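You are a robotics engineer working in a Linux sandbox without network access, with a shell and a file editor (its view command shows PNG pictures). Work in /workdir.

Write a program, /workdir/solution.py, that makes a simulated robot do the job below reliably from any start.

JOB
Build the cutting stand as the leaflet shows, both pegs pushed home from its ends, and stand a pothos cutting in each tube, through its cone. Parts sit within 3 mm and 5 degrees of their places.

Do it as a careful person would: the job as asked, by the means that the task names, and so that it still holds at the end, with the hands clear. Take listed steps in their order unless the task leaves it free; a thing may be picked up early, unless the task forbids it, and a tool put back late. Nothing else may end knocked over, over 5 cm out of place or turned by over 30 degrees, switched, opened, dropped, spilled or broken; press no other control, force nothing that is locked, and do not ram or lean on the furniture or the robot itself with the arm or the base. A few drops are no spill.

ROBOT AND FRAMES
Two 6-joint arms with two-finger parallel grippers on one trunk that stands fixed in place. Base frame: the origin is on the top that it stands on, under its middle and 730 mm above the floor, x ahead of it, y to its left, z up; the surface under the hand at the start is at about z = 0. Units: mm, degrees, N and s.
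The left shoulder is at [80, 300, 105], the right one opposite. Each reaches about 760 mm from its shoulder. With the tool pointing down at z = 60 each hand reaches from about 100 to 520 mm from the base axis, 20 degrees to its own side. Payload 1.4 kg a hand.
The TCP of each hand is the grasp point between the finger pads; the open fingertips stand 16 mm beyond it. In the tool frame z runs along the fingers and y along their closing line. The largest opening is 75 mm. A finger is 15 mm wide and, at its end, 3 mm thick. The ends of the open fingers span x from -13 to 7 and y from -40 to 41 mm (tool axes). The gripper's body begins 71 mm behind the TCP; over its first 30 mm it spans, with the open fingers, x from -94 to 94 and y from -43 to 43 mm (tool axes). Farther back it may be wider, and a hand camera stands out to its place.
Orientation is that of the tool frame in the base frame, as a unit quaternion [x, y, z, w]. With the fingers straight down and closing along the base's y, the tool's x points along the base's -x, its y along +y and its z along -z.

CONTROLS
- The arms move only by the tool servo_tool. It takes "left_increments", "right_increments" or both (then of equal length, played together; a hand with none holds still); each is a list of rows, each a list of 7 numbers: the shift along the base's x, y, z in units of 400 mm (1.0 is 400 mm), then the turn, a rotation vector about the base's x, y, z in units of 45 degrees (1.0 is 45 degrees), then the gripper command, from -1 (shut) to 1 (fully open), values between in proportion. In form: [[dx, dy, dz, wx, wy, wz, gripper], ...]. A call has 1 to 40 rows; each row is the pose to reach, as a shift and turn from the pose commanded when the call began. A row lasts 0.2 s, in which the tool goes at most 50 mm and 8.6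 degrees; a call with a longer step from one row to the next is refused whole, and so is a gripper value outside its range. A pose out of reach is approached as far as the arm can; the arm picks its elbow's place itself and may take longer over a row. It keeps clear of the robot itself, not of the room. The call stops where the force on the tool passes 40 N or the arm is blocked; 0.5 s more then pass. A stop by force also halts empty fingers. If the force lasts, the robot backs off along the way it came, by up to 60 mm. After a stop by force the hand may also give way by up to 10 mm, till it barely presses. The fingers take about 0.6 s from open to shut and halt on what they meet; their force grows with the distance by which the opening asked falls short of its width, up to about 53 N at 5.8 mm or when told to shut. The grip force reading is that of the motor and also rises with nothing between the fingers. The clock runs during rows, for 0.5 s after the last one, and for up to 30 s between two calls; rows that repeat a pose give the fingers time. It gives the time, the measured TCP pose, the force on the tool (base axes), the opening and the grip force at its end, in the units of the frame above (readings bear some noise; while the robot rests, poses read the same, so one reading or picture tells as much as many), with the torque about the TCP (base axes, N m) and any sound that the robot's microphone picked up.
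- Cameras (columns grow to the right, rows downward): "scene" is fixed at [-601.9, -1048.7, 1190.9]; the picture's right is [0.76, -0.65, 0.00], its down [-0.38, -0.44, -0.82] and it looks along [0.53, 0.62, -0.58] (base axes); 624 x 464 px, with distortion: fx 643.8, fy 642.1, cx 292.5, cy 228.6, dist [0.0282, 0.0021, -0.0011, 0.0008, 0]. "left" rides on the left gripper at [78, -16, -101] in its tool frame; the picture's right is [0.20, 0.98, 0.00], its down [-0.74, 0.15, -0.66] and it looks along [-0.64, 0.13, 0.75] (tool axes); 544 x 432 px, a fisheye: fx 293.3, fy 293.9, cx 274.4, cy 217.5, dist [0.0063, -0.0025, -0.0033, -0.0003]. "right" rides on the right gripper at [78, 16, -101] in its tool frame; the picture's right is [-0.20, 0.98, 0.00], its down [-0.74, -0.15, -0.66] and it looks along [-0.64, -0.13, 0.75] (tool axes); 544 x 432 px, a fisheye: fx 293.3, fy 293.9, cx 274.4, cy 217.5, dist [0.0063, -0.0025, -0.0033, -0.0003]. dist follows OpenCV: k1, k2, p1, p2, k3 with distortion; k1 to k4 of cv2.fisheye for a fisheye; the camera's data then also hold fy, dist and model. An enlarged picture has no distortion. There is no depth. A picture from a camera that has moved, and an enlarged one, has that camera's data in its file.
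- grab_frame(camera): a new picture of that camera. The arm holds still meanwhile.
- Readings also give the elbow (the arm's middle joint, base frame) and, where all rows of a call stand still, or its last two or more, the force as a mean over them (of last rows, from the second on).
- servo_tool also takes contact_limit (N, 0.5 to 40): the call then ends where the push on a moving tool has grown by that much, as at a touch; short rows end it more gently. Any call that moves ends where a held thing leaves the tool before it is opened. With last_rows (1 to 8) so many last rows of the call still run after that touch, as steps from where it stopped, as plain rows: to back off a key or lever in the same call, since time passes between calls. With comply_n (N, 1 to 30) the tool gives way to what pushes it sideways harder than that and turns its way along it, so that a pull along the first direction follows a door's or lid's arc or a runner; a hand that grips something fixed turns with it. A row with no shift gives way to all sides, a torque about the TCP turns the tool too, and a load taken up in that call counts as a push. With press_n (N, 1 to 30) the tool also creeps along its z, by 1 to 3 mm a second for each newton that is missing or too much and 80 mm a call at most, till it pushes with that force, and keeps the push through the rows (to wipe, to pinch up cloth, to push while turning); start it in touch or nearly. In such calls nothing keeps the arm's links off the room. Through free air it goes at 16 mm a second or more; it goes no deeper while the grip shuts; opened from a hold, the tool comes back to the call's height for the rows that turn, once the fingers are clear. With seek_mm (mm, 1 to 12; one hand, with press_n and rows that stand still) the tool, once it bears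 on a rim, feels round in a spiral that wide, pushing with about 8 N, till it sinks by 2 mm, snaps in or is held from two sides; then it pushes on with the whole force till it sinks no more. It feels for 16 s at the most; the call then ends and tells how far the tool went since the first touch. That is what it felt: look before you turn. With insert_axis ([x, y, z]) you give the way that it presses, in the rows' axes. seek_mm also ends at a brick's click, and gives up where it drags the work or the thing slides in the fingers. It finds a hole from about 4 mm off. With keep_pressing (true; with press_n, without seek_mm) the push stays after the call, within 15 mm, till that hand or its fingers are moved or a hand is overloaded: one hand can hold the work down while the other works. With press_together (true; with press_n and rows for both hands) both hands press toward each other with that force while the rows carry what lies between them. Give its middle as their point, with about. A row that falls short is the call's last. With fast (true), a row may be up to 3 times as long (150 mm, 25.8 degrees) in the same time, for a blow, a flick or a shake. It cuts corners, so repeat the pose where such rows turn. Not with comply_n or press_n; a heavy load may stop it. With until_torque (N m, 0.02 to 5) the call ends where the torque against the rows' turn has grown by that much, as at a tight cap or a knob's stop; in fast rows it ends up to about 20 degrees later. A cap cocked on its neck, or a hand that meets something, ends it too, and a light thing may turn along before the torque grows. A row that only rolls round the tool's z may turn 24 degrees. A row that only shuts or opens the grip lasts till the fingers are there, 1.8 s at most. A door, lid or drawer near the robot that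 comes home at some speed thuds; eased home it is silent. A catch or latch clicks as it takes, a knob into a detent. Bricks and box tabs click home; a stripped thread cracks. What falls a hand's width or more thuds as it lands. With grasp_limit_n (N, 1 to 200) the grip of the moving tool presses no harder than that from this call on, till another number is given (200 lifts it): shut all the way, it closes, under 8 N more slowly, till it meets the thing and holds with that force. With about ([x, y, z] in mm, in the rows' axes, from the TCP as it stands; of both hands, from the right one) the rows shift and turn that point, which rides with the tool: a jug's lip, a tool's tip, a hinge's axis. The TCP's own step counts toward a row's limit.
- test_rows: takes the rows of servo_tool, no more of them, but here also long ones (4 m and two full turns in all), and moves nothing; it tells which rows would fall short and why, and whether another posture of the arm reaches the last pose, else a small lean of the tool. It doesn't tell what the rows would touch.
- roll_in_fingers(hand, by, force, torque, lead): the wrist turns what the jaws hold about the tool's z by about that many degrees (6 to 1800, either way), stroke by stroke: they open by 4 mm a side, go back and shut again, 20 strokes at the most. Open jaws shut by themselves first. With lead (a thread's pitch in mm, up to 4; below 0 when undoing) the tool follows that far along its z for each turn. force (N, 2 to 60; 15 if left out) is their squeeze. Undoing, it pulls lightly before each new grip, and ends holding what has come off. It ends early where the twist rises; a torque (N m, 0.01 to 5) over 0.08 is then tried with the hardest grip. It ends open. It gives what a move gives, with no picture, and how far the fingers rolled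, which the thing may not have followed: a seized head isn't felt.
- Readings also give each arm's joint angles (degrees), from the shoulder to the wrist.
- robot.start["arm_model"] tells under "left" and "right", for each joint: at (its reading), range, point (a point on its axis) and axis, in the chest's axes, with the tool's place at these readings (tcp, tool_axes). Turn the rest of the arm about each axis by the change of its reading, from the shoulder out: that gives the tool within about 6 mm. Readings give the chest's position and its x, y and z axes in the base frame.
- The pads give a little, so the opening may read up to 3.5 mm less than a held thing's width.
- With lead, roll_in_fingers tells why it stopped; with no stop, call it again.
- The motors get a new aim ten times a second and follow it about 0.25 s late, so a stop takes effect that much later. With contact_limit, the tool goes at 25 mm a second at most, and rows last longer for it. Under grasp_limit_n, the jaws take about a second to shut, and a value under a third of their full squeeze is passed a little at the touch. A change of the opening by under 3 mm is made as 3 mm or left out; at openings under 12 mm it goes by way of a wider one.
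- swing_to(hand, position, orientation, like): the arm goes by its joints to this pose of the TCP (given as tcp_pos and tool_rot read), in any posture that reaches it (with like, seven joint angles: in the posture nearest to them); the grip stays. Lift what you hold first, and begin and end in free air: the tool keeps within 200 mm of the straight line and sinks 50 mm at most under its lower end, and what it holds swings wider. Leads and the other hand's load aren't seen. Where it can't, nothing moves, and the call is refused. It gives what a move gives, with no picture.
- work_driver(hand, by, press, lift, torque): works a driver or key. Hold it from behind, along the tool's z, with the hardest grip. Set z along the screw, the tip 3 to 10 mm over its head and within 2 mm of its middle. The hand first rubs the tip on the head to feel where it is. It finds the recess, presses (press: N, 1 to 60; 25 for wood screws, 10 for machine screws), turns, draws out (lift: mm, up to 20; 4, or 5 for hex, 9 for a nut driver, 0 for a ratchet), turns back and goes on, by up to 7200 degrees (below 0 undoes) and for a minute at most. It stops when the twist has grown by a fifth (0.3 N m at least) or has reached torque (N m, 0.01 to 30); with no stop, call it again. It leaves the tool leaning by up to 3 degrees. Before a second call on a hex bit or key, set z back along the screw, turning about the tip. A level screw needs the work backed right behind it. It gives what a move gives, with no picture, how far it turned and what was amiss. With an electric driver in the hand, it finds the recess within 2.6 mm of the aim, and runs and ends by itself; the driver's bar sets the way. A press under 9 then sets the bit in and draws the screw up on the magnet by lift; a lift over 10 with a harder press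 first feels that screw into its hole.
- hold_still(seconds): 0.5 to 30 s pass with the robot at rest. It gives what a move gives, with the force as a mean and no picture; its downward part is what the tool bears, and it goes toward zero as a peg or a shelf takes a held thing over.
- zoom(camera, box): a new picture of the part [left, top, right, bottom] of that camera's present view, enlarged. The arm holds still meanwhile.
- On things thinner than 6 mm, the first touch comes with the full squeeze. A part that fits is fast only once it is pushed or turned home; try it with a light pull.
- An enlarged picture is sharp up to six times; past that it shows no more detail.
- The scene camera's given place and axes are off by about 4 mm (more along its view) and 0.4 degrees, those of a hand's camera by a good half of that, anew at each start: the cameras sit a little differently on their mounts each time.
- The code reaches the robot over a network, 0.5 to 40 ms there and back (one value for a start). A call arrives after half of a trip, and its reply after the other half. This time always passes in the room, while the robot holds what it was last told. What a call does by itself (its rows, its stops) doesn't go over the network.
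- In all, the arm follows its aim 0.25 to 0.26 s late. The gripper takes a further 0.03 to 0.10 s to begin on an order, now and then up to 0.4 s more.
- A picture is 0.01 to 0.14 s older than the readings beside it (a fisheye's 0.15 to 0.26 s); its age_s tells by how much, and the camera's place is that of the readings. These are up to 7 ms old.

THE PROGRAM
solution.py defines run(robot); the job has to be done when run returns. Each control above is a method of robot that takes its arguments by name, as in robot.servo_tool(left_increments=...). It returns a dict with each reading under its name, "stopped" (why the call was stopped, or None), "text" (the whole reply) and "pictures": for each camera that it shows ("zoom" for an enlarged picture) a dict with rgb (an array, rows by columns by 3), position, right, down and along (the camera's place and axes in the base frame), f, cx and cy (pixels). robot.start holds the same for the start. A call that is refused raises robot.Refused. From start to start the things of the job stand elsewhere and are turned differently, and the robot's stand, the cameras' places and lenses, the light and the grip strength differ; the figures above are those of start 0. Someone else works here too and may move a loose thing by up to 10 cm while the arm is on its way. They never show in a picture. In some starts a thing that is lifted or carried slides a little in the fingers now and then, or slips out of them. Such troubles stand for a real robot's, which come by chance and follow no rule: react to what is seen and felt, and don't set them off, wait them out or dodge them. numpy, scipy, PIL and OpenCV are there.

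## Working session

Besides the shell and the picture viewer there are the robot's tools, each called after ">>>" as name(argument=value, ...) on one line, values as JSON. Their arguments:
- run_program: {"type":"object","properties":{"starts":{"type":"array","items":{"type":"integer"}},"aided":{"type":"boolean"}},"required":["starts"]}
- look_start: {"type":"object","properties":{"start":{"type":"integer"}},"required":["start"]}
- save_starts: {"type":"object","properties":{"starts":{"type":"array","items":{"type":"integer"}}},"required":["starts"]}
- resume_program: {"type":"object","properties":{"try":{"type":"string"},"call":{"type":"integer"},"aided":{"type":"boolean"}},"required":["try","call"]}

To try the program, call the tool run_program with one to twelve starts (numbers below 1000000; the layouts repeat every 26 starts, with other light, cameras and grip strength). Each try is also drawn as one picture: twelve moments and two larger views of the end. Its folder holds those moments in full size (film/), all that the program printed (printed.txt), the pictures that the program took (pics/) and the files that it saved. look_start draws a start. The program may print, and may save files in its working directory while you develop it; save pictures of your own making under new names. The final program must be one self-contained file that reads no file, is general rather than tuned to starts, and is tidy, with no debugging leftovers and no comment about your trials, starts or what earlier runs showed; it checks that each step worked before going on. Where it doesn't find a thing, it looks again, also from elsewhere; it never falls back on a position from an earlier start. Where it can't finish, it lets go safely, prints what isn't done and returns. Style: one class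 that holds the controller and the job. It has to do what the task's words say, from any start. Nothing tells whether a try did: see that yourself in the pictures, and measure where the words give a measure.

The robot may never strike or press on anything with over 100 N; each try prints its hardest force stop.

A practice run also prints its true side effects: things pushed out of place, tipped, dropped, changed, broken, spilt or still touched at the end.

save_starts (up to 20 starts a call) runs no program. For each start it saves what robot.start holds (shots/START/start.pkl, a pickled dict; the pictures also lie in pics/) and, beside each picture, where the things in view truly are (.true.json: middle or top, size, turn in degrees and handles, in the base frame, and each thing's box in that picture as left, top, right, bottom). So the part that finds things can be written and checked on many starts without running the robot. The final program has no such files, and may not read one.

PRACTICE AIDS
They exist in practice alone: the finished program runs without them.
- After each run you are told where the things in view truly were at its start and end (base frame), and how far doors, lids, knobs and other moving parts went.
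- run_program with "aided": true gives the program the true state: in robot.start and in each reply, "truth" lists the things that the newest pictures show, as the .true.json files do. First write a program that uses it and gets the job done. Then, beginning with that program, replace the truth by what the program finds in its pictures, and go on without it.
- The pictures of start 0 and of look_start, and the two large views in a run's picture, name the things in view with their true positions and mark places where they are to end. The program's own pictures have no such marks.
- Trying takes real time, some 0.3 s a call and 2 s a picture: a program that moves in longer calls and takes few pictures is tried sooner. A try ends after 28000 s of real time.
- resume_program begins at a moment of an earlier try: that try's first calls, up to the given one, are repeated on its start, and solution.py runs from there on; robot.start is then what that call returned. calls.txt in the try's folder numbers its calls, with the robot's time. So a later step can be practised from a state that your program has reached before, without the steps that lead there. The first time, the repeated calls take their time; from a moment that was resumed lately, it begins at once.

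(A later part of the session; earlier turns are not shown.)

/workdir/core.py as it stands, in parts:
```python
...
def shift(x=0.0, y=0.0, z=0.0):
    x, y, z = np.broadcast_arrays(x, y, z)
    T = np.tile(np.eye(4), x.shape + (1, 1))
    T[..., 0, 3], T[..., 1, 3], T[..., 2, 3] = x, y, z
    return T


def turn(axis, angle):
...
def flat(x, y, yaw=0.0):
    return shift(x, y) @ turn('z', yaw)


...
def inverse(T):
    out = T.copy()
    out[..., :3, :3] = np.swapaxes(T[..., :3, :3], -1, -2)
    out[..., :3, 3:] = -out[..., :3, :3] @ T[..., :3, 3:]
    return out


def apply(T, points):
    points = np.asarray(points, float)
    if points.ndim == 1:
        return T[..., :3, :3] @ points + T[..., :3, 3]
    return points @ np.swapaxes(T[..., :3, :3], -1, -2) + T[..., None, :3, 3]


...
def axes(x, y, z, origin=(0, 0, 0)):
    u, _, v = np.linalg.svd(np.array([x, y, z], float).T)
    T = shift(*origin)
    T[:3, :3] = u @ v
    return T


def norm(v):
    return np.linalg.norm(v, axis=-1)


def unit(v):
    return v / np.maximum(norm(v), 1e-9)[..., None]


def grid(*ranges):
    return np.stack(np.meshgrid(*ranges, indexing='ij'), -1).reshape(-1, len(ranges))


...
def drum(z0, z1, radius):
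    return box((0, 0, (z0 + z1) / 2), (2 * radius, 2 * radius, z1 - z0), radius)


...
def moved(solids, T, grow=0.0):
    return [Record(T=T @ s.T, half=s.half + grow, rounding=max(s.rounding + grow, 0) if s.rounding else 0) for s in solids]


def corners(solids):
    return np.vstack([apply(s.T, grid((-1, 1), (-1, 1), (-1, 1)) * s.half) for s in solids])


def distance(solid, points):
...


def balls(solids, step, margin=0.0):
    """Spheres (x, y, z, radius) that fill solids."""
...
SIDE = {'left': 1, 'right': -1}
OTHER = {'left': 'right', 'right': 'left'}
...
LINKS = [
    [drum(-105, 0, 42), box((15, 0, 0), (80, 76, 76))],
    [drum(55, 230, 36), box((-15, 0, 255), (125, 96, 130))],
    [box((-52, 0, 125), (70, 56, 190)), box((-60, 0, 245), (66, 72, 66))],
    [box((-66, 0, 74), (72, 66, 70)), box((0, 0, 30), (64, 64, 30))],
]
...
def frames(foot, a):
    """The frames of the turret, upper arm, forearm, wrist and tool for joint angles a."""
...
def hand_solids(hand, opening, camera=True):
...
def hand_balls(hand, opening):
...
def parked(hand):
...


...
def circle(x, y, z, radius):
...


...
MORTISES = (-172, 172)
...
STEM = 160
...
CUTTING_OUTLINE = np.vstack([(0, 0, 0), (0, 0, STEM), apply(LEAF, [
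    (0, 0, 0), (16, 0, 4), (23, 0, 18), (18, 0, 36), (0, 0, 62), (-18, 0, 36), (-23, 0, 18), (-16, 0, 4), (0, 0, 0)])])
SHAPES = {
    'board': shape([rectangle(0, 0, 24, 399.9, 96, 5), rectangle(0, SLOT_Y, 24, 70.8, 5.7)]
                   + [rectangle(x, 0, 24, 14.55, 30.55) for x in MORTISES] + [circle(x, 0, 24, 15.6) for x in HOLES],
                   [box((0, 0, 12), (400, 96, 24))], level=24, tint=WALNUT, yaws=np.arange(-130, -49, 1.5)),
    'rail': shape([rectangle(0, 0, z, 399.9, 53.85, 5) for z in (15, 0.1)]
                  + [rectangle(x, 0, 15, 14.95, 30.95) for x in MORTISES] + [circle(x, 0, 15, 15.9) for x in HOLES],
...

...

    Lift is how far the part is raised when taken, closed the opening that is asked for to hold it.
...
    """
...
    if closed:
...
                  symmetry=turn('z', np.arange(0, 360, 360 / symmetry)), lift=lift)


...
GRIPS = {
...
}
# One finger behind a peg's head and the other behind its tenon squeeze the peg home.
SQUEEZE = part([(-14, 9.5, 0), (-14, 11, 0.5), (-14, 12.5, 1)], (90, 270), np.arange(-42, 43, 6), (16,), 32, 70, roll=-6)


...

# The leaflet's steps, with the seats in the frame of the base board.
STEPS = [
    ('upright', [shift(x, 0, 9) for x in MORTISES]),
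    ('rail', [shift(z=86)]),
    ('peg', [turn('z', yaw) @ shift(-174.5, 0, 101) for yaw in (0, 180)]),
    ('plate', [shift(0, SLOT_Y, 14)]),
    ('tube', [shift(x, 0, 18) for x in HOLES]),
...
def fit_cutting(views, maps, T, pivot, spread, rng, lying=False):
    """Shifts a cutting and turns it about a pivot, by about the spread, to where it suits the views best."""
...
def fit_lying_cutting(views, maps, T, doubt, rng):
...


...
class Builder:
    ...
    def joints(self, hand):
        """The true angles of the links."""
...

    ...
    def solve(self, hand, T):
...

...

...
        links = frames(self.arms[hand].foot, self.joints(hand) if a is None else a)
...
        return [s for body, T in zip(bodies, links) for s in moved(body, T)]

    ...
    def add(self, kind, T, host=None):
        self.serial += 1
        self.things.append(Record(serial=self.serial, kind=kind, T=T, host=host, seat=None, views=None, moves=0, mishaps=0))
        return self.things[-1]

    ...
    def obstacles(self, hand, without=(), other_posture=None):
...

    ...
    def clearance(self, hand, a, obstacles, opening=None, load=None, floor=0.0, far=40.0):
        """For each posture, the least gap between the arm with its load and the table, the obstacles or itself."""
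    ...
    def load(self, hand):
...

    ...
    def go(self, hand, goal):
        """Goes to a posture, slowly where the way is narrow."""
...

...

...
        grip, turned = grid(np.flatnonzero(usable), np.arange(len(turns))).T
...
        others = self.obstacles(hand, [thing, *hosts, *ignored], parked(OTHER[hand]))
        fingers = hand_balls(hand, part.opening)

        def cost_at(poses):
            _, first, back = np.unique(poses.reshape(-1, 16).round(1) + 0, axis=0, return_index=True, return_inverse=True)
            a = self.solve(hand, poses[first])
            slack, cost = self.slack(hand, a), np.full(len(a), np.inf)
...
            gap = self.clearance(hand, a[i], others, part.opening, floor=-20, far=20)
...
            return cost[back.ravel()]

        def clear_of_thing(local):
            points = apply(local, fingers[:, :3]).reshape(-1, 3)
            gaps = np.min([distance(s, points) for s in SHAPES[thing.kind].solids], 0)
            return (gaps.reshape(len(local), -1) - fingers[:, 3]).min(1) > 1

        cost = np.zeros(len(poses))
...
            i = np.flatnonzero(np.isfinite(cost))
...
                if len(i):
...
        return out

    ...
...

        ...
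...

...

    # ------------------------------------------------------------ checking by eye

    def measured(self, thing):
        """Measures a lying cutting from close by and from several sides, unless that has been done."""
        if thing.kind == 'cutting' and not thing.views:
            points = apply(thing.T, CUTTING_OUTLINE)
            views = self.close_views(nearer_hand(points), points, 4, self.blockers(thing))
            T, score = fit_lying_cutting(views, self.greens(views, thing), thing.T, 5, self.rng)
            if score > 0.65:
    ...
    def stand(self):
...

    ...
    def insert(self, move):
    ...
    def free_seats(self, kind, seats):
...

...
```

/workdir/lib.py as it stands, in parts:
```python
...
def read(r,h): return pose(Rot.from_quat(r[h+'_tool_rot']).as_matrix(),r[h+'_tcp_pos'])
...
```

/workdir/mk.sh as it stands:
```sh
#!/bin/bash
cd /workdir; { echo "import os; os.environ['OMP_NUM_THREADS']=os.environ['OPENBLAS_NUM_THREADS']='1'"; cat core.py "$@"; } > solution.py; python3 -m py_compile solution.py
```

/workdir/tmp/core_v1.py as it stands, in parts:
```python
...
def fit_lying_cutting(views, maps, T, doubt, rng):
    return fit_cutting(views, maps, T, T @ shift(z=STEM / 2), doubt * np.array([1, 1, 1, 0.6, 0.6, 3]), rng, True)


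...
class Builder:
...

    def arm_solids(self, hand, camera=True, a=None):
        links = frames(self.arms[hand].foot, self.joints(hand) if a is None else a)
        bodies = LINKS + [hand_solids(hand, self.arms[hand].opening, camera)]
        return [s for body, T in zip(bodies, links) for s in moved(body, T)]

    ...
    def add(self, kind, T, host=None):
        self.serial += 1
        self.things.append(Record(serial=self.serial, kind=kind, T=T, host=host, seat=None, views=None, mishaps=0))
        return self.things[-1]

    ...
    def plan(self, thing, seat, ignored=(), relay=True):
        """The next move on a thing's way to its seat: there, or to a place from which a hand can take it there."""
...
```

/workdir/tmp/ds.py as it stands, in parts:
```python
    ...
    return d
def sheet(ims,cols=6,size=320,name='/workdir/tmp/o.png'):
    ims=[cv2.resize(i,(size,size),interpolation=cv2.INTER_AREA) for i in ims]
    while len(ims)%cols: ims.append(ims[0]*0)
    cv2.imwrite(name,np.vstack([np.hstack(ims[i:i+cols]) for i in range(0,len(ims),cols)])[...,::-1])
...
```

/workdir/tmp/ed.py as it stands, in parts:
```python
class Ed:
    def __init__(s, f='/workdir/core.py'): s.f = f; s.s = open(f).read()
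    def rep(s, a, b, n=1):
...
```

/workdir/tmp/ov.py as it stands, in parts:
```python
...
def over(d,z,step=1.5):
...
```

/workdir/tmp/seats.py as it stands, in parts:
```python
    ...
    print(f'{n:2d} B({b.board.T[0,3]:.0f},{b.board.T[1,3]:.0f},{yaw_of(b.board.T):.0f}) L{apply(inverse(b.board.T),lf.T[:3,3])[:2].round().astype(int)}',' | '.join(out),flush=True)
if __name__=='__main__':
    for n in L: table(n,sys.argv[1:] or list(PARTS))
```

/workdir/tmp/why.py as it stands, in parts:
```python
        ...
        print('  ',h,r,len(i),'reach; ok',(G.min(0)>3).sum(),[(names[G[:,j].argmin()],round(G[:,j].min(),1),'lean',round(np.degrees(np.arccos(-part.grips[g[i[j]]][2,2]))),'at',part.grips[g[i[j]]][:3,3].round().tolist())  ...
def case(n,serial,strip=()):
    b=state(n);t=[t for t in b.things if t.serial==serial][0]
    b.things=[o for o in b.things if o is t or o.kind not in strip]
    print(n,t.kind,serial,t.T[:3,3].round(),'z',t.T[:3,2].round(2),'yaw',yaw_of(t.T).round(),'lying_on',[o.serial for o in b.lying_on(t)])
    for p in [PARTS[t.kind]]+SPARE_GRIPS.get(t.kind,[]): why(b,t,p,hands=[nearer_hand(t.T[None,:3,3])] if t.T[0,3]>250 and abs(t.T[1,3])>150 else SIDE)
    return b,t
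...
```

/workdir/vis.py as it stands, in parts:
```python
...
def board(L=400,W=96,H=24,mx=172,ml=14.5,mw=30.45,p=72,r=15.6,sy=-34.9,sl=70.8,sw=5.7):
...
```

```bash
cd /workdir && diff core.py tmp/core_v1.py | head; cat tmp/ed.py; python3 - <<'E'
import sys; sys.path.insert(0,'/workdir/tmp')
from ed import Ed
e=Ed()
s=open('/workdir/core.py').read()
a=s.index("def part(anchors"); b=s.index("# The leaflet's steps")
new='''def part(anchors, yaws, leans, depths, width, opening, symmetry=1, lift=25, force=200, closed=0, roll=0, upright=90):
    """A family of grips on a part, as tool poses in its frame. An anchor (x, z, cost) is the point between the pads.

    Lift is how far the part is raised when taken, closed the opening that is asked for to hold it.
    A lean of more than upright costs more, as the hand's camera then sees little of the seat.
    """
    anchor, yaw, lean, depth = grid(np.arange(len(anchors)), yaws, leans, depths).T
    x, z, cost = np.array(anchors, float)[anchor.astype(int)].T
    cost = cost + depth / 8 + np.maximum(abs(lean) - upright, 0) / 15
    if closed:
        slant = np.radians(90 - abs(lean))
        depth = 16 + 7 * abs(np.tan(slant)) - (16 - depth) / np.cos(slant)
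    grips = shift(x, 0, z) @ turn('y', roll) @ turn('z', yaw) @ turn('y', 180 - lean) @ shift(z=-depth)
    return Record(grips=grips, cost=cost, width=width, opening=opening, force=force, closed=closed,
                  symmetry=turn('z', np.arange(0, 360, 360 / symmetry)), lift=lift)


ALONG_STEM = (-135, -120, -105, -90, -75, -60, 45, 60, 75, 90, 105, 120, 135)
# The first family of each kind is the usual one; the others serve in tight spots and for parts that have fallen over.
GRIPS = {
    'upright': [part([(0, 66, 0), (0, 84, 0.4), (0, 100, 1)], (90,), np.arange(-80, 81, 10), (0,), 14, 36, 2, lift=35),
                part([(0, 62, 0)], (0,), np.arange(-130, 131, 5), (10.5, 12.5, 15), 54, 75, 2)],
    'rail': [part([(0, 8, 0), (-35, 8, 1), (35, 8, 1), (-70, 8, 3), (70, 8, 3)], (0,), np.arange(-60, 61, 6), (6, 9, 12), 54, 75, 2)],
    'peg': [part([(-14, 9, 0), (-14, 12, 1)], (0, 180), np.arange(-70, 71, 7), (7, 9.5, 12), 16, 32),
            part([(-14, 9, 0.5)], (0, 180), np.arange(-180, 180, 9), (9.5, 12, 15), 16, 25),
            part([(0, 5, 1)], (90, 270), np.arange(-180, 180, 9), (9, 12, 15, 18), 46, 58),
            part([(6, 5, 1), (14, 5, 1.5)], (0, 180), np.arange(-70, 71, 7), (12, 14, 17), 10, 20)],
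    'plate': [part([(0, 25, 0), (0, 28, 0.8)], (90,), np.arange(20, 65, 2), (4, 7, 10), 70, 75, lift=28),
              part([(0, 22, 1)], (90,), np.arange(-135, 136, 5), (8, 14, 16, 18), 70, 75, lift=28)],
    'tube': [part([(0, 98, 0)], (0,), np.arange(-70, 81, 10), (1, 5), 30, 52, 24, force=25, upright=35),
             part([(0, 96, 0.5), (0, 70, 1)], (0,), np.arange(-130, 131, 10), (2, 7), 30, 42, 24, force=25)],
    'cone': [part([(0, 26, 0)], (0,), np.arange(-70, 81, 10), (0, 6), 44, 64, 24, force=25, upright=35),
             part([(0, 25, 1)], (0,), np.arange(-180, 180, 10), (3, 10, 14), 44, 54, 24, force=25)],
    'cutting': [part([(0, 142, 0), (0, 130, 0.6)], np.arange(0, 360, 15), ALONG_STEM, (4, 8, 11, 13.5), 5.4, 22, lift=30, closed=4.5),
                part([(0, z, 1 + abs(z - 130) / 50) for z in range(15, 160, 20)], np.arange(0, 360, 15), ALONG_STEM,
                     (9, 13.5), 5.4, 15, lift=30, closed=4.5)],
}
# One finger behind a peg's head and the other behind its tenon squeeze the peg home.
SQUEEZE = part([(-14, 9.5, 0), (-14, 11, 0.5), (-14, 12.5, 1)], (90, 270), np.arange(-42, 43, 6), (16,), 32, 70, roll=-6)


def entry(depth, push, slides=((0, 0, 0, 0),), tilt=(0, 0), last=0, lookout=(0, 0, 0), foot=((0, 0, 0),), frame=np.eye(4)):
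    """How a part goes into its seat: how deep, with what push, and how far short of it the hand lets go.

    A tight fit is begun tilted, so that one corner dips in, and slides over the rim through points (x, y, push along x, push along y).
    The z of the frame is the way out. From the lookout, beside the way in, the hand measures both; the foot goes in first.
    """
    return Record(depth=depth, push=push, slides=np.array(slides, float), tilt=np.array(tilt, float), last=last,
                  lookout=shift(*lookout), foot=np.array(foot, float), frame=frame)


ENTRIES = {
    'upright': entry(15, 2.5, [(-2.5, -3.5, 0, 0), (2, -3.5, 2, 0), (0, -3.5, -0.8, 0), (0, -3.5, 0, 0), (0, 2, 0, 1.5)], (3, 3.5)),
    'rail': entry(36, 4.5, [(-2.5, -3.5, 0, 0), (6, -3.5, 2, 0), (-6, -3.5, -2, 0), (0, -3.5, 0, 0), (0, 5, 0, 2)], (0, -3.5),
                  lookout=(0, 0, 10), foot=[(x, 0, 0) for x in MORTISES]),
    'peg': entry(27, 1.2, [(-2, 0, 0, 0), (2, 0, 2, 0), (0, 0, -0.8, 0)], (5, 0), 16, (0, 0, 10), [(22, 0, 4)],
                 axes((0, 1, 0), (0, 0, -1), (-1, 0, 0), (22, 0, 4))),
    'plate': entry(10, 2, [(-2, -3.5, 0, 0), (3.5, -3.5, 1, 0), (0.5, -3.5, 0.5, 0), (0.5, 3.5, 0.5, 1)], (5, 2.5),
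                   lookout=(0, -20, 0), frame=turn('z', 90)),
    'tube': entry(83, 1.2),
    'cone': entry(12, 1),
    'cutting': entry(118, 0.2, last=2),
}
HOVER, FAIR_COST = 48, 11
WEIGHTS = {'rail': 0.18, 'upright': 0.04, 'plate': 0.09, 'tube': 0.05}
ANY_YAW = turn('z', np.arange(0, 360, 15))
# How parts can lie when they have fallen over, those first that are the soonest put right.
TUMBLES = {
    'upright': [turn('y', 90)],
    'peg': [turn('x', 90), turn('x', -90), turn('y', -90), turn('x', 180)],
    'plate': [turn('x', -90), turn('x', 90)],
    'tube': [turn('y', 90)],
    'cone': [turn('y', 60), turn('y', 90), turn('x', 180)],
}


def rests(kind):
    """The poses in which a thing can rest on the origin, the proper one first."""
    out = [np.eye(4)]
    for R in TUMBLES.get(kind, ()):
        points = apply(R, SHAPES[kind].edges[:, :3])
        out.append(shift(*-(points.min(0) + points.max(0) * (1, 1, 0)) * (0.5, 0.5, 1)) @ R)
    return out


def lying(T):
    """How a cutting is set down: it keeps its roll and lies as low as it can."""
    roll = np.degrees(np.arctan2(T[2, 1], -T[2, 0]))
    poses = turn('y', np.arange(45, 135)) @ turn('z', -roll) @ shift(z=-STEM / 2)
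    heights = apply(poses, CUTTING_OUTLINE)[..., 2]
    i = (-heights.min(1)).argmin()
    return shift(z=5 - heights[i].min()) @ poses[i]


'''
s=s[:a]+new+s[b:]
a=s.index("    def access(self"); b=s.index("    # ------------------------------------------------------------ checking by eye")
new='''    def access(self, hand, thing, part, stations, turns, usable, hosts, ignored=()):
        """For each grip: what it costs to hold the thing, best turned, at all stations; and the open hand's way from the first."""
        grip, turned = grid(np.flatnonzero(usable), np.arange(len(turns))).T
        local = turns[turned] @ part.grips[grip]
        poses = stations[0] @ local
        others = self.obstacles(hand, [thing, *hosts, *ignored], parked(OTHER[hand]))
        fingers = hand_balls(hand, part.opening)

        def cost_at(poses):
            _, first, back = np.unique(poses.reshape(-1, 16).round(1) + 0, axis=0, return_index=True, return_inverse=True)
            a = self.solve(hand, poses[first])
            slack, cost = self.slack(hand, a), np.full(len(a), np.inf)
            low = apply(poses[first], fingers[:, :3])[..., 2].min(1)
            i = np.flatnonzero((slack > 1.5) & (low > -0.3))
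            near = self.clearance(hand, a[i], self.solids(hosts), part.opening, floor=-1.5, far=6)
            i, near = i[near > 1], near[near > 1]
            gap = self.clearance(hand, a[i], others, part.opening, floor=-20, far=20)
            cost[i] = np.where(gap > -2, 150 / np.maximum(gap + 5, 1) ** 2 + 1.5 / near + 8 / slack[i] + 0.01 * abs(a[i, 4]), np.inf)
            return cost[back.ravel()]

        def clear_of_thing(local):
            points = apply(local, fingers[:, :3]).reshape(-1, 3)
            gaps = np.min([distance(s, points) for s in SHAPES[thing.kind].solids], 0)
            return (gaps.reshape(len(local), -1) - fingers[:, 3]).min(1) > 1

        cost = np.zeros(len(poses))
        for station in stations:
            i = np.flatnonzero(np.isfinite(cost))
            cost[i] = np.maximum(cost[i], cost_at(station @ local[i])) if len(i) else 0
        best, ways = np.full(len(poses), np.inf), np.zeros((len(poses), 3))
        for upward, length, extra in ((0, HOVER, 0), (0.5, HOVER, 0.1), (1, HOVER, 0.2), (0, 28, 2), (0.5, 28, 2), (1, 28, 2)):
            way = length * unit(upward * np.eye(3)[2] - (1 - upward) * poses[:, :3, 2])
            total = np.where(best > cost + extra + 1, cost + extra, np.inf)
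            for share in (1, 0.6, 0.3, 0):
                i = np.flatnonzero(np.isfinite(total))
                if len(i):
                    away = shift(*(share * way[i]).T) @ poses[i]
                    clear = clear_of_thing(inverse(stations[0] @ turns[turned[i]]) @ away)
                    total[i] += np.where(clear, cost_at(away) / 5 if share else 0, np.inf)
            ways[total < best], best = way[total < best], np.minimum(best, total)
        best += min(thing.mishaps, 3) * self.rng.uniform(0, 1, len(best))
        out = Record(cost=np.full(len(usable), np.inf), turn=np.zeros((len(usable), 4, 4)), way=np.zeros((len(usable), 3)), stations=stations)
        order = np.argsort(-best)
        out.cost[grip[order]], out.turn[grip[order]], out.way[grip[order]] = best[order], turns[turned[order]], ways[order]
        return out

    def usable(self, part, ways=None):
        """For each hand, the grips that serve these ways; without ways, all."""
        return {hand: np.isfinite(ways[hand].cost) if ways else np.ones(len(part.grips), bool) for hand in SIDE}

    def possible(self, ways):
        return any(np.isfinite(way.cost).any() for way in ways.values())

    def ways_to_take(self, thing, part, T, others=None, ignored=()):
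        """How each hand can take a thing at T, or leave it there, by the grips that also serve the other ways."""
        hosts, lift, turns, way = [], np.array([0, 0, part.lift]), part.symmetry, ENTRIES[thing.kind]
        if T is thing.T and thing.host is self.board:
            hosts, lift = self.stand(), (T @ way.frame)[:3, 2] * (way.depth + 12)
        elif T is thing.T and thing.host:
            hosts = [thing.host]
        if thing.kind == 'cutting':
            turns = turn('z', [(np.degrees(np.arctan2(T[2, 1], T[2, 0])) + 7.5) % 15 - 7.5])
        stations = shift(*np.outer(lift, np.linspace(0, 1, int(norm(lift) / 45) + 2))) @ T
        return {hand: self.access(hand, thing, part, stations, turns, usable, hosts, ignored) for hand, usable in self.usable(part, others).items()}

    def ways_to_seat(self, thing, part, seat, others=None, ignored=()):
        turns, way = ANY_YAW if thing.kind == 'cutting' else part.symmetry, ENTRIES[thing.kind]
        stations = self.before_seat(thing.kind, seat, np.linspace(way.last, way.depth + 12, int(way.depth / 45) + 2))
        stations = np.vstack([stations, [self.board.T @ way.lookout @ inverse(self.board.T) @ stations[-1]]])
        hosts = self.stand()
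        return {hand: self.access(hand, thing, part, stations, turns, usable, hosts, ignored) for hand, usable in self.usable(part, others).items()}

    def before_seat(self, kind, seat, gap, aside=np.eye(4)):
        """A part's pose on its way into a seat."""
        frame = ENTRIES[kind].frame
        return self.board.T @ seat @ frame @ shift(z=gap) @ aside @ inverse(frame)

    def best_move(self, thing, part, takes, leaves, seat=None):
        """The best hand and grip for both ends of a move; None if no grip serves both."""
        costs = {hand: part.cost + takes[hand].cost + leaves[hand].cost for hand in SIDE}
        hand = min(SIDE, key=lambda hand: costs[hand].min())
        i = costs[hand].argmin()
        take, leave = (Record(turn=w[hand].turn[i], way=w[hand].way[i], stations=w[hand].stations) for w in (takes, leaves))
        move = Record(cost=costs[hand][i], hand=hand, thing=thing, part=part, grip=part.grips[i], take=take, leave=leave, seat=seat)
        return move if np.isfinite(move.cost) else None

    def cheapest(self, moves, fair=FAIR_COST, count=1):
        """The cheapest of the moves, of which no more are worked out once so many have a fair cost."""
        found = []
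        for move in filter(None, moves):
            found.append(move)
            if sum(m.cost < fair for m in found) == count:
                break
        return min(found, key=lambda m: m.cost, default=None)

    def free_places(self, thing, rest, near, avoided=()):
        """Poses in which a thing could rest on the bare table, those first that are roomy and near a point."""
        n = 1500
        poses = flat(*self.rng.uniform((140, -660, 0), (580, 660, 360), (n, 3)).T) @ rest
        body = balls(SHAPES[thing.kind].solids, 14)
        points = apply(poses, body[:, :3]).reshape(-1, 3)
        feet = [s for arm in self.arms.values() for s in moved([drum(0, 100, 75)], arm.foot)]
        solids = self.room + feet + self.solids([t for t in self.things if t is not thing]) + list(avoided)
        room = (np.min([distance(s, points) for s in solids], 0).reshape(n, -1) - body[:, 3]).min(1)
        far = norm(apply(poses, body[:, :3].mean(0))[:, :2] - near)
        order = np.argsort(far / 8 - np.minimum(room, 60) + self.rng.uniform(0, 25, n))
        return poses[order[room[order] > 15][:40]]

    def rests_for(self, thing):
        """The poses to set a thing down in: the proper one, or else one that is no worse than its present one."""
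        if thing.kind == 'cutting':
            return [lying(thing.T)]
        poses, up = rests(thing.kind), thing.T[2, :3]
        rank = np.argmin([abs(R[2, 2] - up[2]) if len(GRIPS[thing.kind][0].symmetry) > 1 else norm(R[2, :3] - up) for R in poses])
        return poses[:rank + 1]

    def plan_direct(self, thing, seat, ignored=()):
        def moves():
            for part in GRIPS[thing.kind]:
                takes = self.ways_to_take(thing, part, thing.T, ignored=ignored)
                yield self.best_move(thing, part, takes, self.ways_to_seat(thing, part, seat, takes, ignored), seat)

        return self.cheapest(moves())

    def plan_relay(self, thing, seat, ignored=()):
        """A move to a place from which a hand can take the thing to its seat."""
        usual = GRIPS[thing.kind][0]
        leaves = self.ways_to_seat(thing, usual, seat, ignored=ignored)
        seater = min(SIDE, key=lambda hand: leaves[hand].cost.min())

        def moves():
            for part in GRIPS[thing.kind] if self.possible(leaves) else ():
                takes = self.ways_to_take(thing, part, thing.T, ignored=ignored)
                taker = min(SIDE, key=lambda hand: takes[hand].cost.min())
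                near = (280, 180 * (SIDE[taker] + SIDE[seater]))
                for T in self.free_places(thing, self.rests_for(thing)[0], near) if self.possible(takes) else ():
                    first = self.best_move(thing, part, takes, self.ways_to_take(thing, part, T, takes, ignored))
                    second = first and self.best_move(thing, usual, self.ways_to_take(thing, usual, T, leaves, ignored), leaves)
                    if second:
                        first.cost = max(first.cost, second.cost) + 0.2 * min(first.cost, second.cost)
                        yield first

        return self.cheapest(moves(), FAIR_COST + 2, 3)

    def places_for(self, thing, part, takes, avoided=()):
        """Moves that take a thing to roomy places away from the board."""
        avoided = moved(SHAPES['board'].solids, self.board.T, 50) + list(avoided)
        for rest in self.rests_for(thing) if self.possible(takes) else ():
            places = self.free_places(thing, rest, (330, 1.3 * thing.T[1, 3]), avoided)
            move = self.cheapest((self.best_move(thing, part, takes, self.ways_to_take(thing, part, T, takes)) for T in places), count=3)
            if move:
                return move
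        return None

    def plan_aside(self, thing, avoided=()):
        return self.measured(thing) and self.cheapest(
            self.places_for(thing, part, self.ways_to_take(thing, part, thing.T), avoided) for part in GRIPS[thing.kind])

    def loose(self, *kinds):
        return [t for t in self.things if t.kind in kinds and t.seat is None]

    def gap(self, thing, solids):
        body = balls(self.solids([thing]), 5)
        return min((distance(s, body[:, :3]) - body[:, 3]).min() for s in solids)

    def lying_on(self, thing):
        """The loose cuttings that a thing would carry along if it were lifted."""
        swept = [s for z in range(10, 130, 6) for s in moved(self.solids([thing]), shift(z=z))]
        return [t for t in self.loose('cutting') if t is not thing and self.gap(t, swept) < 2]

    def plan_clearing(self, thing, seat):
        """A move that takes another loose thing out of the way of this one."""
        others = [t for t in self.loose('peg', 'tube', 'cone', 'cutting') if t is not thing]
        move = self.cheapest(plan(thing, seat, others) for plan in (self.plan_direct, self.plan_relay))
        if not move:
            return None
        poses = [T @ end.turn @ move.grip for end in (move.take, move.leave) for T in (*end.stations, shift(*end.way) @ end.stations[0])]
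        lane = [s for a in self.solve(move.hand, np.array(poses)) for s in self.arm_solids(move.hand, a=a, opening=move.part.opening)]
        blockers = self.lying_on(thing) or sorted((t for t in others if self.gap(t, lane) < 8), key=lambda t: self.gap(t, lane))
        return self.cheapest(self.plan_aside(t, moved(lane, np.eye(4), 15)) for t in blockers if t.moves < 4)

    def next_move(self, kind, seats):
        """The most direct of the moves that bring a step forward."""
        things = sorted(self.loose(kind), key=lambda t: t.T[1, 3])
        seats = sorted(seats, key=lambda seat: (self.board.T @ seat)[1, 3])
        order = sorted(np.ndindex(len(things), len(seats)), key=lambda p: (abs(p[0] - p[1]), things[p[0]].mishaps))
        pairs = [(things[i], seats[j]) for i, j in order]
        free = [(thing, seat) for thing, seat in pairs if not self.lying_on(thing)]

        def moves():
            yield from (self.measured(thing) and self.plan_direct(thing, seat) for thing, seat in free)
            yield from (self.measured(thing) and self.plan_relay(thing, seat) for thing, seat in free[:len(things)] if thing.moves < 4)
            yield from (self.measured(thing) and self.plan_clearing(thing, seat) for thing, seat in pairs[:len(things)])

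        return (self.cheapest(self.plan_aside(cutting) for cutting in self.lying_on(self.board) if cutting.host is not self.board)
                or self.cheapest(moves()) or self.cheapest(self.plan_aside(thing) for thing in things if thing.moves < 4))

'''
s=s[:a]+new+s[b:]
s=s.replace("seat=None, views=None, mishaps=0))","seat=None, views=None, moves=0, mishaps=0))")
s=s.replace('''    def arm_solids(self, hand, camera=True, a=None):
        links = frames(self.arms[hand].foot, self.joints(hand) if a is None else a)
        bodies = LINKS + [hand_solids(hand, self.arms[hand].opening, camera)]''','''    def arm_solids(self, hand, camera=True, a=None, opening=None):
        links = frames(self.arms[hand].foot, self.joints(hand) if a is None else a)
        bodies = LINKS + [hand_solids(hand, opening or self.arms[hand].opening, camera)]''')
s=s.replace("""    return fit_cutting(views, maps, T, T @ shift(z=STEM / 2), doubt * np.array([1, 1, 1, 0.6, 0.6, 3]), rng, True)
""","""    T, score = fit_cutting(views, maps, T, T @ shift(z=STEM / 2), doubt * np.array([1, 1, 1, 0.6, 0.6, 3]), rng, True)
    return shift(z=max(2.7 - apply(T, CUTTING_OUTLINE[:2])[:, 2].min(), 0)) @ T, score
""")
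open('/workdir/core.py','w').write(s)
E
cd tmp && cat > pl.py <<'E'
import time,os
os.environ['OMP_NUM_THREADS']='1'
from ds import *
np.set_printoptions(precision=1)
def state(n):
    F=[f'/workdir/tmp/st/{n}.pkl'] if '_' not in str(n) else glob.glob(f'/workdir/state/{n}*')
    b=Builder.__new__(Builder);b.__dict__.update(pickle.load(open(F[0],'rb'))[1]);b.measured=lambda t:True
    for t in b.things:
        t.moves=getattr(t,'moves',0)
        if t.kind=='cutting': t.T=shift(z=max(2.7-apply(t.T,CUTTING_OUTLINE[:2])[:,2].min(),0))@t.T
    return b
def desc(b,m):
    if m is None: return 'NONE'
    G=m.grip;f=[i for i,p in enumerate(GRIPS[m.thing.kind]) if p is m.part][0]
    return f"{m.thing.kind[:3]}{m.thing.serial}({m.thing.T[0,3]:.0f},{m.thing.T[1,3]:.0f}) {m.hand[0]}{f} c{m.cost:.0f} L{np.degrees(np.arccos(-G[2,2])):.0f}"+('' if m.seat is not None else '>({:.0f},{:.0f})'.format(*m.leave.stations[0][:2,3]))
def draw_map(b,name='/workdir/tmp/o.png',k=1):
    im=np.full((800*k,1600*k,3),255,np.uint8)
    def px(P): return np.c_[(800-P[:,1])*k,(760-P[:,0])*k].astype(np.int32)
    for a in b.arms.values(): cv2.circle(im,tuple(px(a.foot[None,:3,3])[0].tolist()),50*k,(0,0,0),1)
    for t in b.things:
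        for s in b.solids([t]): cv2.polylines(im,[cv2.convexHull(px(corners([s])))],True,(0,140,0) if t.kind=='cutting' else (0,0,200),1)
        cv2.putText(im,f'{t.kind[:2]}{t.serial}',tuple(px(t.T[None,:3,3])[0].tolist()),0,.5*k,(200,0,0))
    if name: cv2.imwrite(name,im)
    return im
def simulate(n,verbose=False,b=None):
    b=b or state(n);t0=time.time();out=[];worst=0
    for kind,seats in STEPS:
        for it in range(len(seats)+8):
            free=b.free_seats(kind,seats)
            if not free or not b.loose(kind): break
            t1=time.time();m=b.next_move(kind,free);worst=max(worst,time.time()-t1)
            if not m: pickle.dump((0,{k:v for k,v in b.__dict__.items() if k!='measured'}),open(f'/workdir/tmp/st/{n}s.pkl','wb'));return out+[f'STUCK {kind} '+str([(t.serial,t.T[:3,3].round().tolist()) for t in b.loose(kind)])],b
            if verbose or m.seat is None or m.cost>FAIR_COST: out.append(desc(b,m))
            t=m.thing
            if m.seat is None:
                t.T=shift(*b.rng.normal(size=2)*2,-2.3*(t.kind=='cutting'))@m.leave.stations[0]@m.leave.turn;t.host=None;t.moves+=1
            else:
                t.T=b.board.T@m.seat@m.leave.turn;t.seat=m.seat;t.host=b.board
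                if kind=='cutting': t.T=t.T@shift(z=92)@turn('x',-7)@shift(z=-92)
        else: return out+['LOOP '+kind],b
    return out+[f'ok {time.time()-t0:.0f}s worst {worst:.0f}s'],b
if __name__=='__main__':
    for n in sys.argv[1:]:
        if n!='-v': print(n,' | '.join(simulate(n,'-v' in sys.argv)[0]),flush=True)
E
cat > all.sh <<'E'
cd /workdir/tmp; (timeout 560 python3 pl.py 0 1 2 3 4 5 6 7 8 9 10 11 12 > a.txt 2>&1 & timeout 560 python3 pl.py 13 14 15 16 17 18 19 20 22 23 24 25 > b.txt 2>&1; wait) ; cat a.txt b.txt | cut -c1-400
E
bash all.sh
```

```text
class Ed:
    def __init__(s, f='/workdir/core.py'): s.f = f; s.s = open(f).read()
    def rep(s, a, b, n=1):
        assert s.s.count(a) == n, (s.s.count(a), a)
        s.s = s.s.replace(a, b)
    def cut(s, a, b, new):
        assert s.s.count(a) == 1, (s.s.count(a), a)
        i = s.s.index(a); j = s.s.index(b, i + 1) if b else len(s.s)
        s.s = s.s[:i] + new + s.s[j:]
    def save(s): compile(s.s, s.f, 'exec'); open(s.f, 'w').write(s.s)
0 rai5(268,51) r0 c4 L6>(152,-619) | cut17(615,702) l0 c9 L60>(146,511) | ok 51s worst 6s
1 ok 9s worst 1s
2 STUCK cutting [(21, [556.0, 440.0, 16.0]), (23, [690.0, 423.0, 5.0])]
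3 peg10(434,-623) r0 c12 L21>(268,-351) | con20(691,-535) r1 c13 L50 | cut15(393,-30) l1 c9 L60>(240,-191) | cut15(240,-192) r1 c19 L105 | ok 56s worst 36s
4 cut21(486,63) l1 c10 L60>(222,-93) | ok 24s worst 9s
5 cut19(427,72) r1 c10 L90>(165,-235) | ok 11s worst 3s
6 rai5(304,317) l0 c5 L0>(238,197) | peg11(397,-271) r0 c7 L14>(268,-474) | peg10(490,256) l0 c7 L0>(253,343) | STUCK cone [(22, [679.0, -36.0, 0.0])]
7 cut23(387,236) l1 c12 L90>(165,648) | cut21(439,510) l0 c10 L120>(193,162) | ok 25s worst 3s
8 cut22(385,149) r1 c11 L90>(167,-467) | ok 12s worst 3s
9 peg15(498,472) l0 c10 L14>(143,30) | cut22(371,185) l0 c3 L60>(410,388) | ok 14s worst 2s
10 STUCK tube [(19, [732.0, 782.0, -0.0])]
11 ok 11s worst 1s
12 ok 11s worst 1s
13 tub17(338,353) l0 c2 L30>(237,586) | cut21(329,520) l1 c10 L60>(618,672) | tub16(374,273) l0 c2 L30>(175,108) | tub17(237,586) l0 c2 L30>(312,652) | tub18(231,363) l0 c3 L20>(211,624) | peg14(149,281) l0 c9 L35>(240,416) | STUCK cutting [(20, [521.0, 607.0, 3.0])]
14 ok 26s worst 2s
15 upr7(597,-335) r0 c12 L30>(168,-32) | rai5(314,-49) r0 c11 L0>(225,-53) | ok 17s worst 4s
16 peg10(188,-58) r0 c6 L7>(280,-407) | STUCK peg [(11, [681.0, -578.0, -0.0])]
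17 peg15(353,-448) r0 c4 L0>(337,-513) | peg15(341,-516) r0 c4 L0>(271,-648) | peg15(271,-648) r0 c4 L0>(331,-626) | peg15(333,-626) r0 c4 L0>(295,-642) | STUCK peg [(15, [293.0, -642.0, 0.0])]
18 cut21(273,85) r1 c8 L60>(414,415) | cut23(231,182) l0 c3 L90>(90,455) | peg15(287,167) l0 c6 L0>(328,34) | con10(632,-566) r1 c15 L50 | cut22(553,53) l0 c12 L60>(380,393) | ok 70s worst 38s
19 con13(404,-354) r0 c2 L30>(343,-514) | tub16(188,11) r0 c3 L30>(158,169) | ok 16s worst 4s
20 rai5(184,-155) r0 c4 L0>(142,-565) | peg14(314,-192) r0 c8 L35>(251,-280) | cut20(679,342) l0 c4 L60>(262,580) | cut20(261,581) l0 c11 L90>(226,260) | STUCK cutting [(22, [193.0, -1.0, 7.0])]
22 cut23(658,182) l1 c13 L120 | ok 21s worst 11s
23 peg15(209,300) l2 c11 L9>(352,600) | ok 13s worst 1s
24 peg15(316,478) l0 c9 L49>(258,373) | cut21(535,607) l1 c13 L105 | STUCK cutting [(22, [410.0, 554.0, 5.0])]
25 cut22(378,545) l0 c7 L90>(154,476) | ok 13s worst 3s
```

```bash
cd /workdir/tmp && sed -i "s/for p in \[PARTS\[t.kind\]\]+SPARE_GRIPS.get(t.kind,\[\]): why(b,t,p,/for p in GRIPS[t.kind]: why(b,t,p,turns=turn('z', [(np.degrees(np.arctan2(t.T[2, 1], t.T[2, 0])) + 7.5) % 15 - 7.5]) if t.kind=='cutting' else None,rise=rise,/; s/def case(n,serial,strip=()):/def case(n,serial,strip=(),rise=(0,)):/; s/(s>2.5)/(s>1.5)/g; s/s>2.5/s>1.5/g; s/low>1/low>-.3/g" why.py && python3 - <<'E' | sed 's/np.float64//g;s/\.0\b//g' | cut -c1-250
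from why import *
for n,s in (('2s',21),('2s',23),('6s',22),('13s',20),('16s',11),('17s',15),('20s',22),('24s',22)):
    b,t=case(n,s,rise=(0,30))
    for p in GRIPS[t.kind]:
        w=b.ways_to_take(t,p,t.T);print('     take',{h:(np.isfinite(w[h].cost).sum(),w[h].cost.min().round(1)) for h in SIDE})
E
```

```text
2s cutting 21 [556. 440.  16.] z [ 0.5 -0.9 -0.1] yaw 23 lying_on []
   left 0 9 reach; ok 4 [('floor', (5.4), 'lean', 135, 'at', [10, 10, 116]), ('floor', (4.4), 'lean', 135, 'at', [10, 10, 128]), ('floor', (3.9), 'lean', 120, 'at', [11, 11, 133])]
   left 30 190 reach; ok 72 [('self', (20), 'lean', 105, 'at', [3, 5, 141]), ('self', (20), 'lean', 105, 'at', [6, 11, 139]), ('self', (20), 'lean', 90, 'at', [6, 10, 142])]
   left 0 298 reach; ok 118 [('floor', (15.1), 'lean', 135, 'at', [10, 10, 1]), ('floor', (14.9), 'lean', 105, 'at', [10, 10, 11]), ('floor', (14.7), 'lean', 120, 'at', [11, 11, 6])]
   left 30 234 reach; ok 116 [('self', (20), 'lean', 135, 'at', [7, 7, 6]), ('self', (20), 'lean', 135, 'at', [5, 8, 6]), ('self', (20), 'lean', 105, 'at', [5, 9, 12])]
     take {'left': (np.int64(4), (3.1)), 'right': (np.int64(0), (inf))}
     take {'left': (np.int64(164), (1.5)), 'right': (np.int64(0), (inf))}
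2s cutting 23 [690. 423.   5.] z [-0.8 -0.6 -0. ] yaw -49 lying_on [21]
   left 0 3 reach; ok 0 [('floor', (2.4), 'lean', 75, 'at', [-10, 10, 146]), ('block3', (1.2), 'lean', 60, 'at', [-11, 11, 139]), ('block3', (1), 'lean', 60, 'at', [-11, 11, 151])]
   left 30 140 reach; ok 71 [('self', (20), 'lean', 60, 'at', [-6, 11, 149]), ('self', (20), 'lean', 60, 'at', [-7, 13, 151]), ('self', (20), 'lean', 75, 'at', [-11, 6, 145])]
   left 0 7 reach; ok 1 [('floor', (3.3), 'lean', 60, 'at', [-11, 11, 84]), ('floor', (2.5), 'lean', 75, 'at', [-10, 10, 139]), ('floor', (2.2), 'lean', 75, 'at', [-10, 10, 159])]
   left 30 153 reach; ok 65 [('self', (20), 'lean', 60, 'at', [-10, 3, 21]), ('self', (20), 'lean', 60, 'at', [-10, 0, 21]), ('self', (20), 'lean', 60, 'at', [-10, -3, 21])]
     take {'left': (np.int64(2), (5.8)), 'right': (np.int64(0), (inf))}
     take {'left': (np.int64(5), (2.9)), 'right': (np.int64(0), (inf))}
6s cone 22 [679. -36.   0.] z [0. 0. 1.] yaw 0 lying_on []
   left 0 6 reach; ok 0 [('floor', (-6.4), 'lean', 60, 'at', [-5, 0, 29]), ('floor', (-9.4), 'lean', 60, 'at', [0, 0, 26]), ('floor', (-9.4), 'lean', 60, 'at', [0, 0, 26])]
   left 30 13 reach; ok 0 [('rack6', (-0.3), 'lean', 60, 'at', [-5, 0, 29]), ('floor', (-2.4), 'lean', 70, 'at', [0, 0, 26]), ('leaflet2', (-3), 'lean', 60, 'at', [0, 0, 26])]
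   right 0 16 reach; ok 0 [('rack6', (-3.7), 'lean', 50, 'at', [0, 0, 26]), ('rack6', (-4.6), 'lean', 50, 'at', [-5, 0, 30]), ('floor', (-6.4), 'lean', 60, 'at', [-5, 0, 29])]
   right 30 21 reach; ok 3 [('rack6', (12.8), 'lean', 60, 'at', [0, 0, 26]), ('room', (12.2), 'lean', 60, 'at', [-5, 0, 29]), ('rack6', (10.8), 'lean', 60, 'at', [-5, 0, 29])]
   left 0 9 reach; ok 0 [('leaflet2', (-5.2), 'lean', 60, 'at', [-12, 0, 32]), ('floor', (-5.4), 'lean', 60, 'at', [-9, 0, 30]), ('floor', (-8.9), 'lean', 60, 'at', [-3, 0, 26])]
   left 30 22 reach; ok 0 [('rack6', (0.7), 'lean', 60, 'at', [-12, 0, 32]), ('leaflet2', (-0.2), 'lean', 60, 'at', [-3, 0, 26]), ('rack6', (-0.6), 'lean', 60, 'at', [-9, 0, 30])]
   right 0 25 reach; ok 1 [('rack6', (5.7), 'lean', 50, 'at', [-11, 0, 34]), ('floor', (-3.4), 'lean', 60, 'at', [-12, 0, 32]), ('floor', (-3.4), 'lean', 60, 'at', [-12, 0, 32])]
   right 30 37 reach; ok 10 [('self', (20), 'lean', 50, 'at', [-8, 0, 31]), ('self', (20), 'lean', 50, 'at', [-8, 0, 31]), ('self', (20), 'lean', 50, 'at', [-11, 0, 34])]
     take {'left': (np.int64(0), (inf)), 'right': (np.int64(0), (inf))}
     take {'left': (np.int64(0), (inf)), 'right': (np.int64(0), (inf))}
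13s cutting 20 [521. 607.   3.] z [-1.  -0.1  0. ] yaw -82 lying_on []
   left 0 6 reach; ok 6 [('floor', (3.6), 'lean', 60, 'at', [-11, 11, 151]), ('floor', (3.6), 'lean', 75, 'at', [-10, 10, 146]), ('floor', (3.5), 'lean', 60, 'at', [-11, 11, 139])]
   left 30 221 reach; ok 184 [('self', (20), 'lean', 90, 'at', [3, 13, 142]), ('self', (20), 'lean', 90, 'at', [3, 11, 142]), ('self', (20), 'lean', 75, 'at', [4, 14, 146])]
   left 0 18 reach; ok 11 [('floor', (3.7), 'lean', 60, 'at', [-11, 11, 164]), ('floor', (3.7), 'lean', 75, 'at', [-10, 10, 159]), ('floor', (3.6), 'lean', 90, 'at', [-10, 10, 155])]
   left 30 195 reach; ok 145 [('self', (20), 'lean', 75, 'at', [0, 10, 18]), ('self', (20), 'lean', 60, 'at', [3, 10, 21]), ('self', (20), 'lean', 75, 'at', [3, 10, 18])]
     take {'left': (np.int64(6), (1.6)), 'right': (np.int64(0), (inf))}
     take {'left': (np.int64(15), (1.5)), 'right': (np.int64(0), (inf))}
16s peg 11 [ 681. -578.   -0.] z [-0.  0.  1.] yaw 50 lying_on []
   right 0 no reach; best slack -99 [-15.  nan  nan  nan  32. -60.] reachable but low None
   right 30 no reach; best slack -99 [-13.  nan  nan  nan  43. -52.] reachable but low None
   right 0 no reach; best slack -99 [-14.  nan  nan  nan  32. -59.] reachable but low None
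   right 30 no reach; best slack -99 [-12.  nan  nan  nan  46. -48.] reachable but low None
   right 0 1 reach; ok 0 [('leaflet2', (-42.7), 'lean', 54, 'at', [0, 15, 16])]
   right 30 8 reach; ok 0 [('leaflet2', (-30.4), 'lean', 54, 'at', [0, 12, 14]), ('leaflet2', (-32.3), 'lean', 63, 'at', [0, 8, 9]), ('leaflet2', (-32.3), 'lean', 54, 'at', [0, 15, 16])]
   right 0 no reach; best slack -99 [-13.  nan  nan  nan  31. -58.] reachable but low None
   right 30 no reach; best slack -99 [-11.  nan  nan  nan  42. -50.] reachable but low None
     take {'left': (np.int64(0), (inf)), 'right': (np.int64(0), (inf))}
     take {'left': (np.int64(0), (inf)), 'right': (np.int64(0), (inf))}
     take {'left': (np.int64(0), (inf)), 'right': (np.int64(0), (inf))}
     take {'left': (np.int64(0), (inf)), 'right': (np.int64(0), (inf))}
17s peg 15 [ 293. -642.    0.] z [0. 0. 1.] yaw 177 lying_on []
   right 0 64 reach; ok 47 [('floor', (10), 'lean', 0, 'at', [-14, -0, 24]), ('floor', (9.2), 'lean', 7, 'at', [-13, -0, 24]), ('floor', (9.1), 'lean', 7, 'at', [-15, 0, 24])]
   right 30 102 reach; ok 92 [('self', (20), 'lean', 35, 'at', [-9, 0, 17]), ('self', (20), 'lean', 35, 'at', [-10, 0, 15]), ('self', (20), 'lean', 42, 'at', [-6, 0, 18])]
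   right 0 28 reach; ok 23 [('floor', (10), 'lean', 0, 'at', [-14, -0, 24]), ('floor', (8.9), 'lean', 9, 'at', [-12, -0, 24]), ('floor', (8.8), 'lean', 9, 'at', [-16, 0, 24])]
   right 30 39 reach; ok 36 [('self', (20), 'lean', 27, 'at', [-10, 0, 17]), ('self', (20), 'lean', 36, 'at', [-5, 0, 21]), ('self', (20), 'lean', 36, 'at', [-7, 0, 19])]
   right 0 17 reach; ok 12 [('floor', (9), 'lean', 0, 'at', [-0, -0, 23]), ('floor', (7.9), 'lean', 9, 'at', [-0, -3, 23]), ('floor', (7.7), 'lean', 9, 'at', [0, 3, 23])]
   right 30 33 reach; ok 29 [('self', (20), 'lean', 9, 'at', [0, 1, 14]), ('self', (20), 'lean', 0, 'at', [-0, -0, 14]), ('self', (20), 'lean', 0, 'at', [-0, -0, 17])]
   right 0 60 reach; ok 43 [('floor', (8), 'lean', 0, 'at', [6, -0, 22]), ('floor', (8), 'lean', 0, 'at', [14, -0, 22]), ('floor', (7.1), 'lean', 7, 'at', [16, -0, 22])]
   right 30 110 reach; ok 104 [('self', (20), 'lean', 35, 'at', [14, 0, 16]), ('self', (20), 'lean', 35, 'at', [13, 0, 15]), ('self', (20), 'lean', 42, 'at', [17, 0, 18])]
     take {'left': (np.int64(0), (inf)), 'right': (np.int64(56), (1.4))}
     take {'left': (np.int64(0), (inf)), 'right': (np.int64(26), (1.4))}
     take {'left': (np.int64(0), (inf)), 'right': (np.int64(13), (1.4))}
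     take {'left': (np.int64(0), (inf)), 'right': (np.int64(56), (1.4))}
20s cutting 22 [193.  -1.   7.] z [ 1.   0.2 -0. ] yaw 105 lying_on []
   left 0 14 reach; ok 1 [('floor', (3.2), 'lean', 135, 'at', [-10, 10, 116]), ('floor', (3), 'lean', 105, 'at', [-10, 10, 126]), ('floor', (2.9), 'lean', 135, 'at', [-10, 10, 128])]
   left 30 231 reach; ok 158 [('self', (20), 'lean', 105, 'at', [3, 12, 139]), ('self', (20), 'lean', 90, 'at', [3, 11, 142]), ('self', (20), 'lean', 105, 'at', [0, 12, 139])]
   right 0 8 reach; ok 2 [('floor', (3.2), 'lean', 135, 'at', [-10, 10, 116]), ('rail5', (3.1), 'lean', 120, 'at', [-11, 11, 121]), ('floor', (2.9), 'lean', 135, 'at', [-10, 10, 128])]
   right 30 155 reach; ok 42 [('self', (20), 'lean', 135, 'at', [-6, 10, 131]), ('self', (20), 'lean', 135, 'at', [-3, 11, 131]), ('self', (20), 'lean', 120, 'at', [-3, 12, 135])]
   left 0 141 reach; ok 62 [('floor', (6.4), 'lean', 135, 'at', [-10, 10, 1]), ('floor', (6.3), 'lean', 120, 'at', [-11, 11, 6]), ('floor', (6.3), 'lean', 105, 'at', [-10, 10, 11])]
   left 30 262 reach; ok 194 [('self', (20), 'lean', 90, 'at', [2, 9, 15]), ('self', (20), 'lean', 120, 'at', [0, 15, 26]), ('self', (20), 'lean', 75, 'at', [4, 14, 39])]
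   right 0 82 reach; ok 39 [('floor', (6.3), 'lean', 120, 'at', [-11, 11, 6]), ('floor', (6.3), 'lean', 105, 'at', [-10, 10, 11]), ('floor', (5.9), 'lean', 90, 'at', [-10, 10, 15])]
   right 30 241 reach; ok 120 [('self', (20), 'lean', 120, 'at', [-15, 0, 6]), ('self', (20), 'lean', 105, 'at', [-10, 0, 12]), ('self', (20), 'lean', 105, 'at', [-10, -3, 12])]
     take {'left': (np.int64(6), (2)), 'right': (np.int64(3), (1.8))}
     take {'left': (np.int64(99), (1.4)), 'right': (np.int64(56), (1.3))}
24s cutting 22 [410. 554.   5.] z [-0. -1. -0.] yaw -1 lying_on []
   left 0 18 reach; ok 0 [('floor', (2.8), 'lean', 105, 'at', [-10, 10, 126]), ('floor', (2.6), 'lean', 105, 'at', [-10, 10, 138]), ('floor', (2.5), 'lean', 90, 'at', [-10, 10, 130])]
   left 30 239 reach; ok 99 [('self', (20), 'lean', 105, 'at', [-9, 9, 139]), ('self', (20), 'lean', 90, 'at', [-11, 0, 142]), ('self', (20), 'lean', 105, 'at', [-8, 5, 140])]
   left 0 61 reach; ok 25 [('floor', (4.3), 'lean', 75, 'at', [-10, 10, 19]), ('floor', (4.3), 'lean', 60, 'at', [-11, 11, 24]), ('floor', (4.3), 'lean', 90, 'at', [-10, 10, 15])]
   left 30 299 reach; ok 185 [('self', (20), 'lean', 75, 'at', [-15, 0, 19]), ('self', (20), 'lean', 75, 'at', [-10, -3, 18]), ('self', (20), 'lean', 90, 'at', [-10, 10, 15])]
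     take {'left': (np.int64(6), (3.6)), 'right': (np.int64(0), (inf))}
     take {'left': (np.int64(34), (1.7)), 'right': (np.int64(0), (inf))}
```

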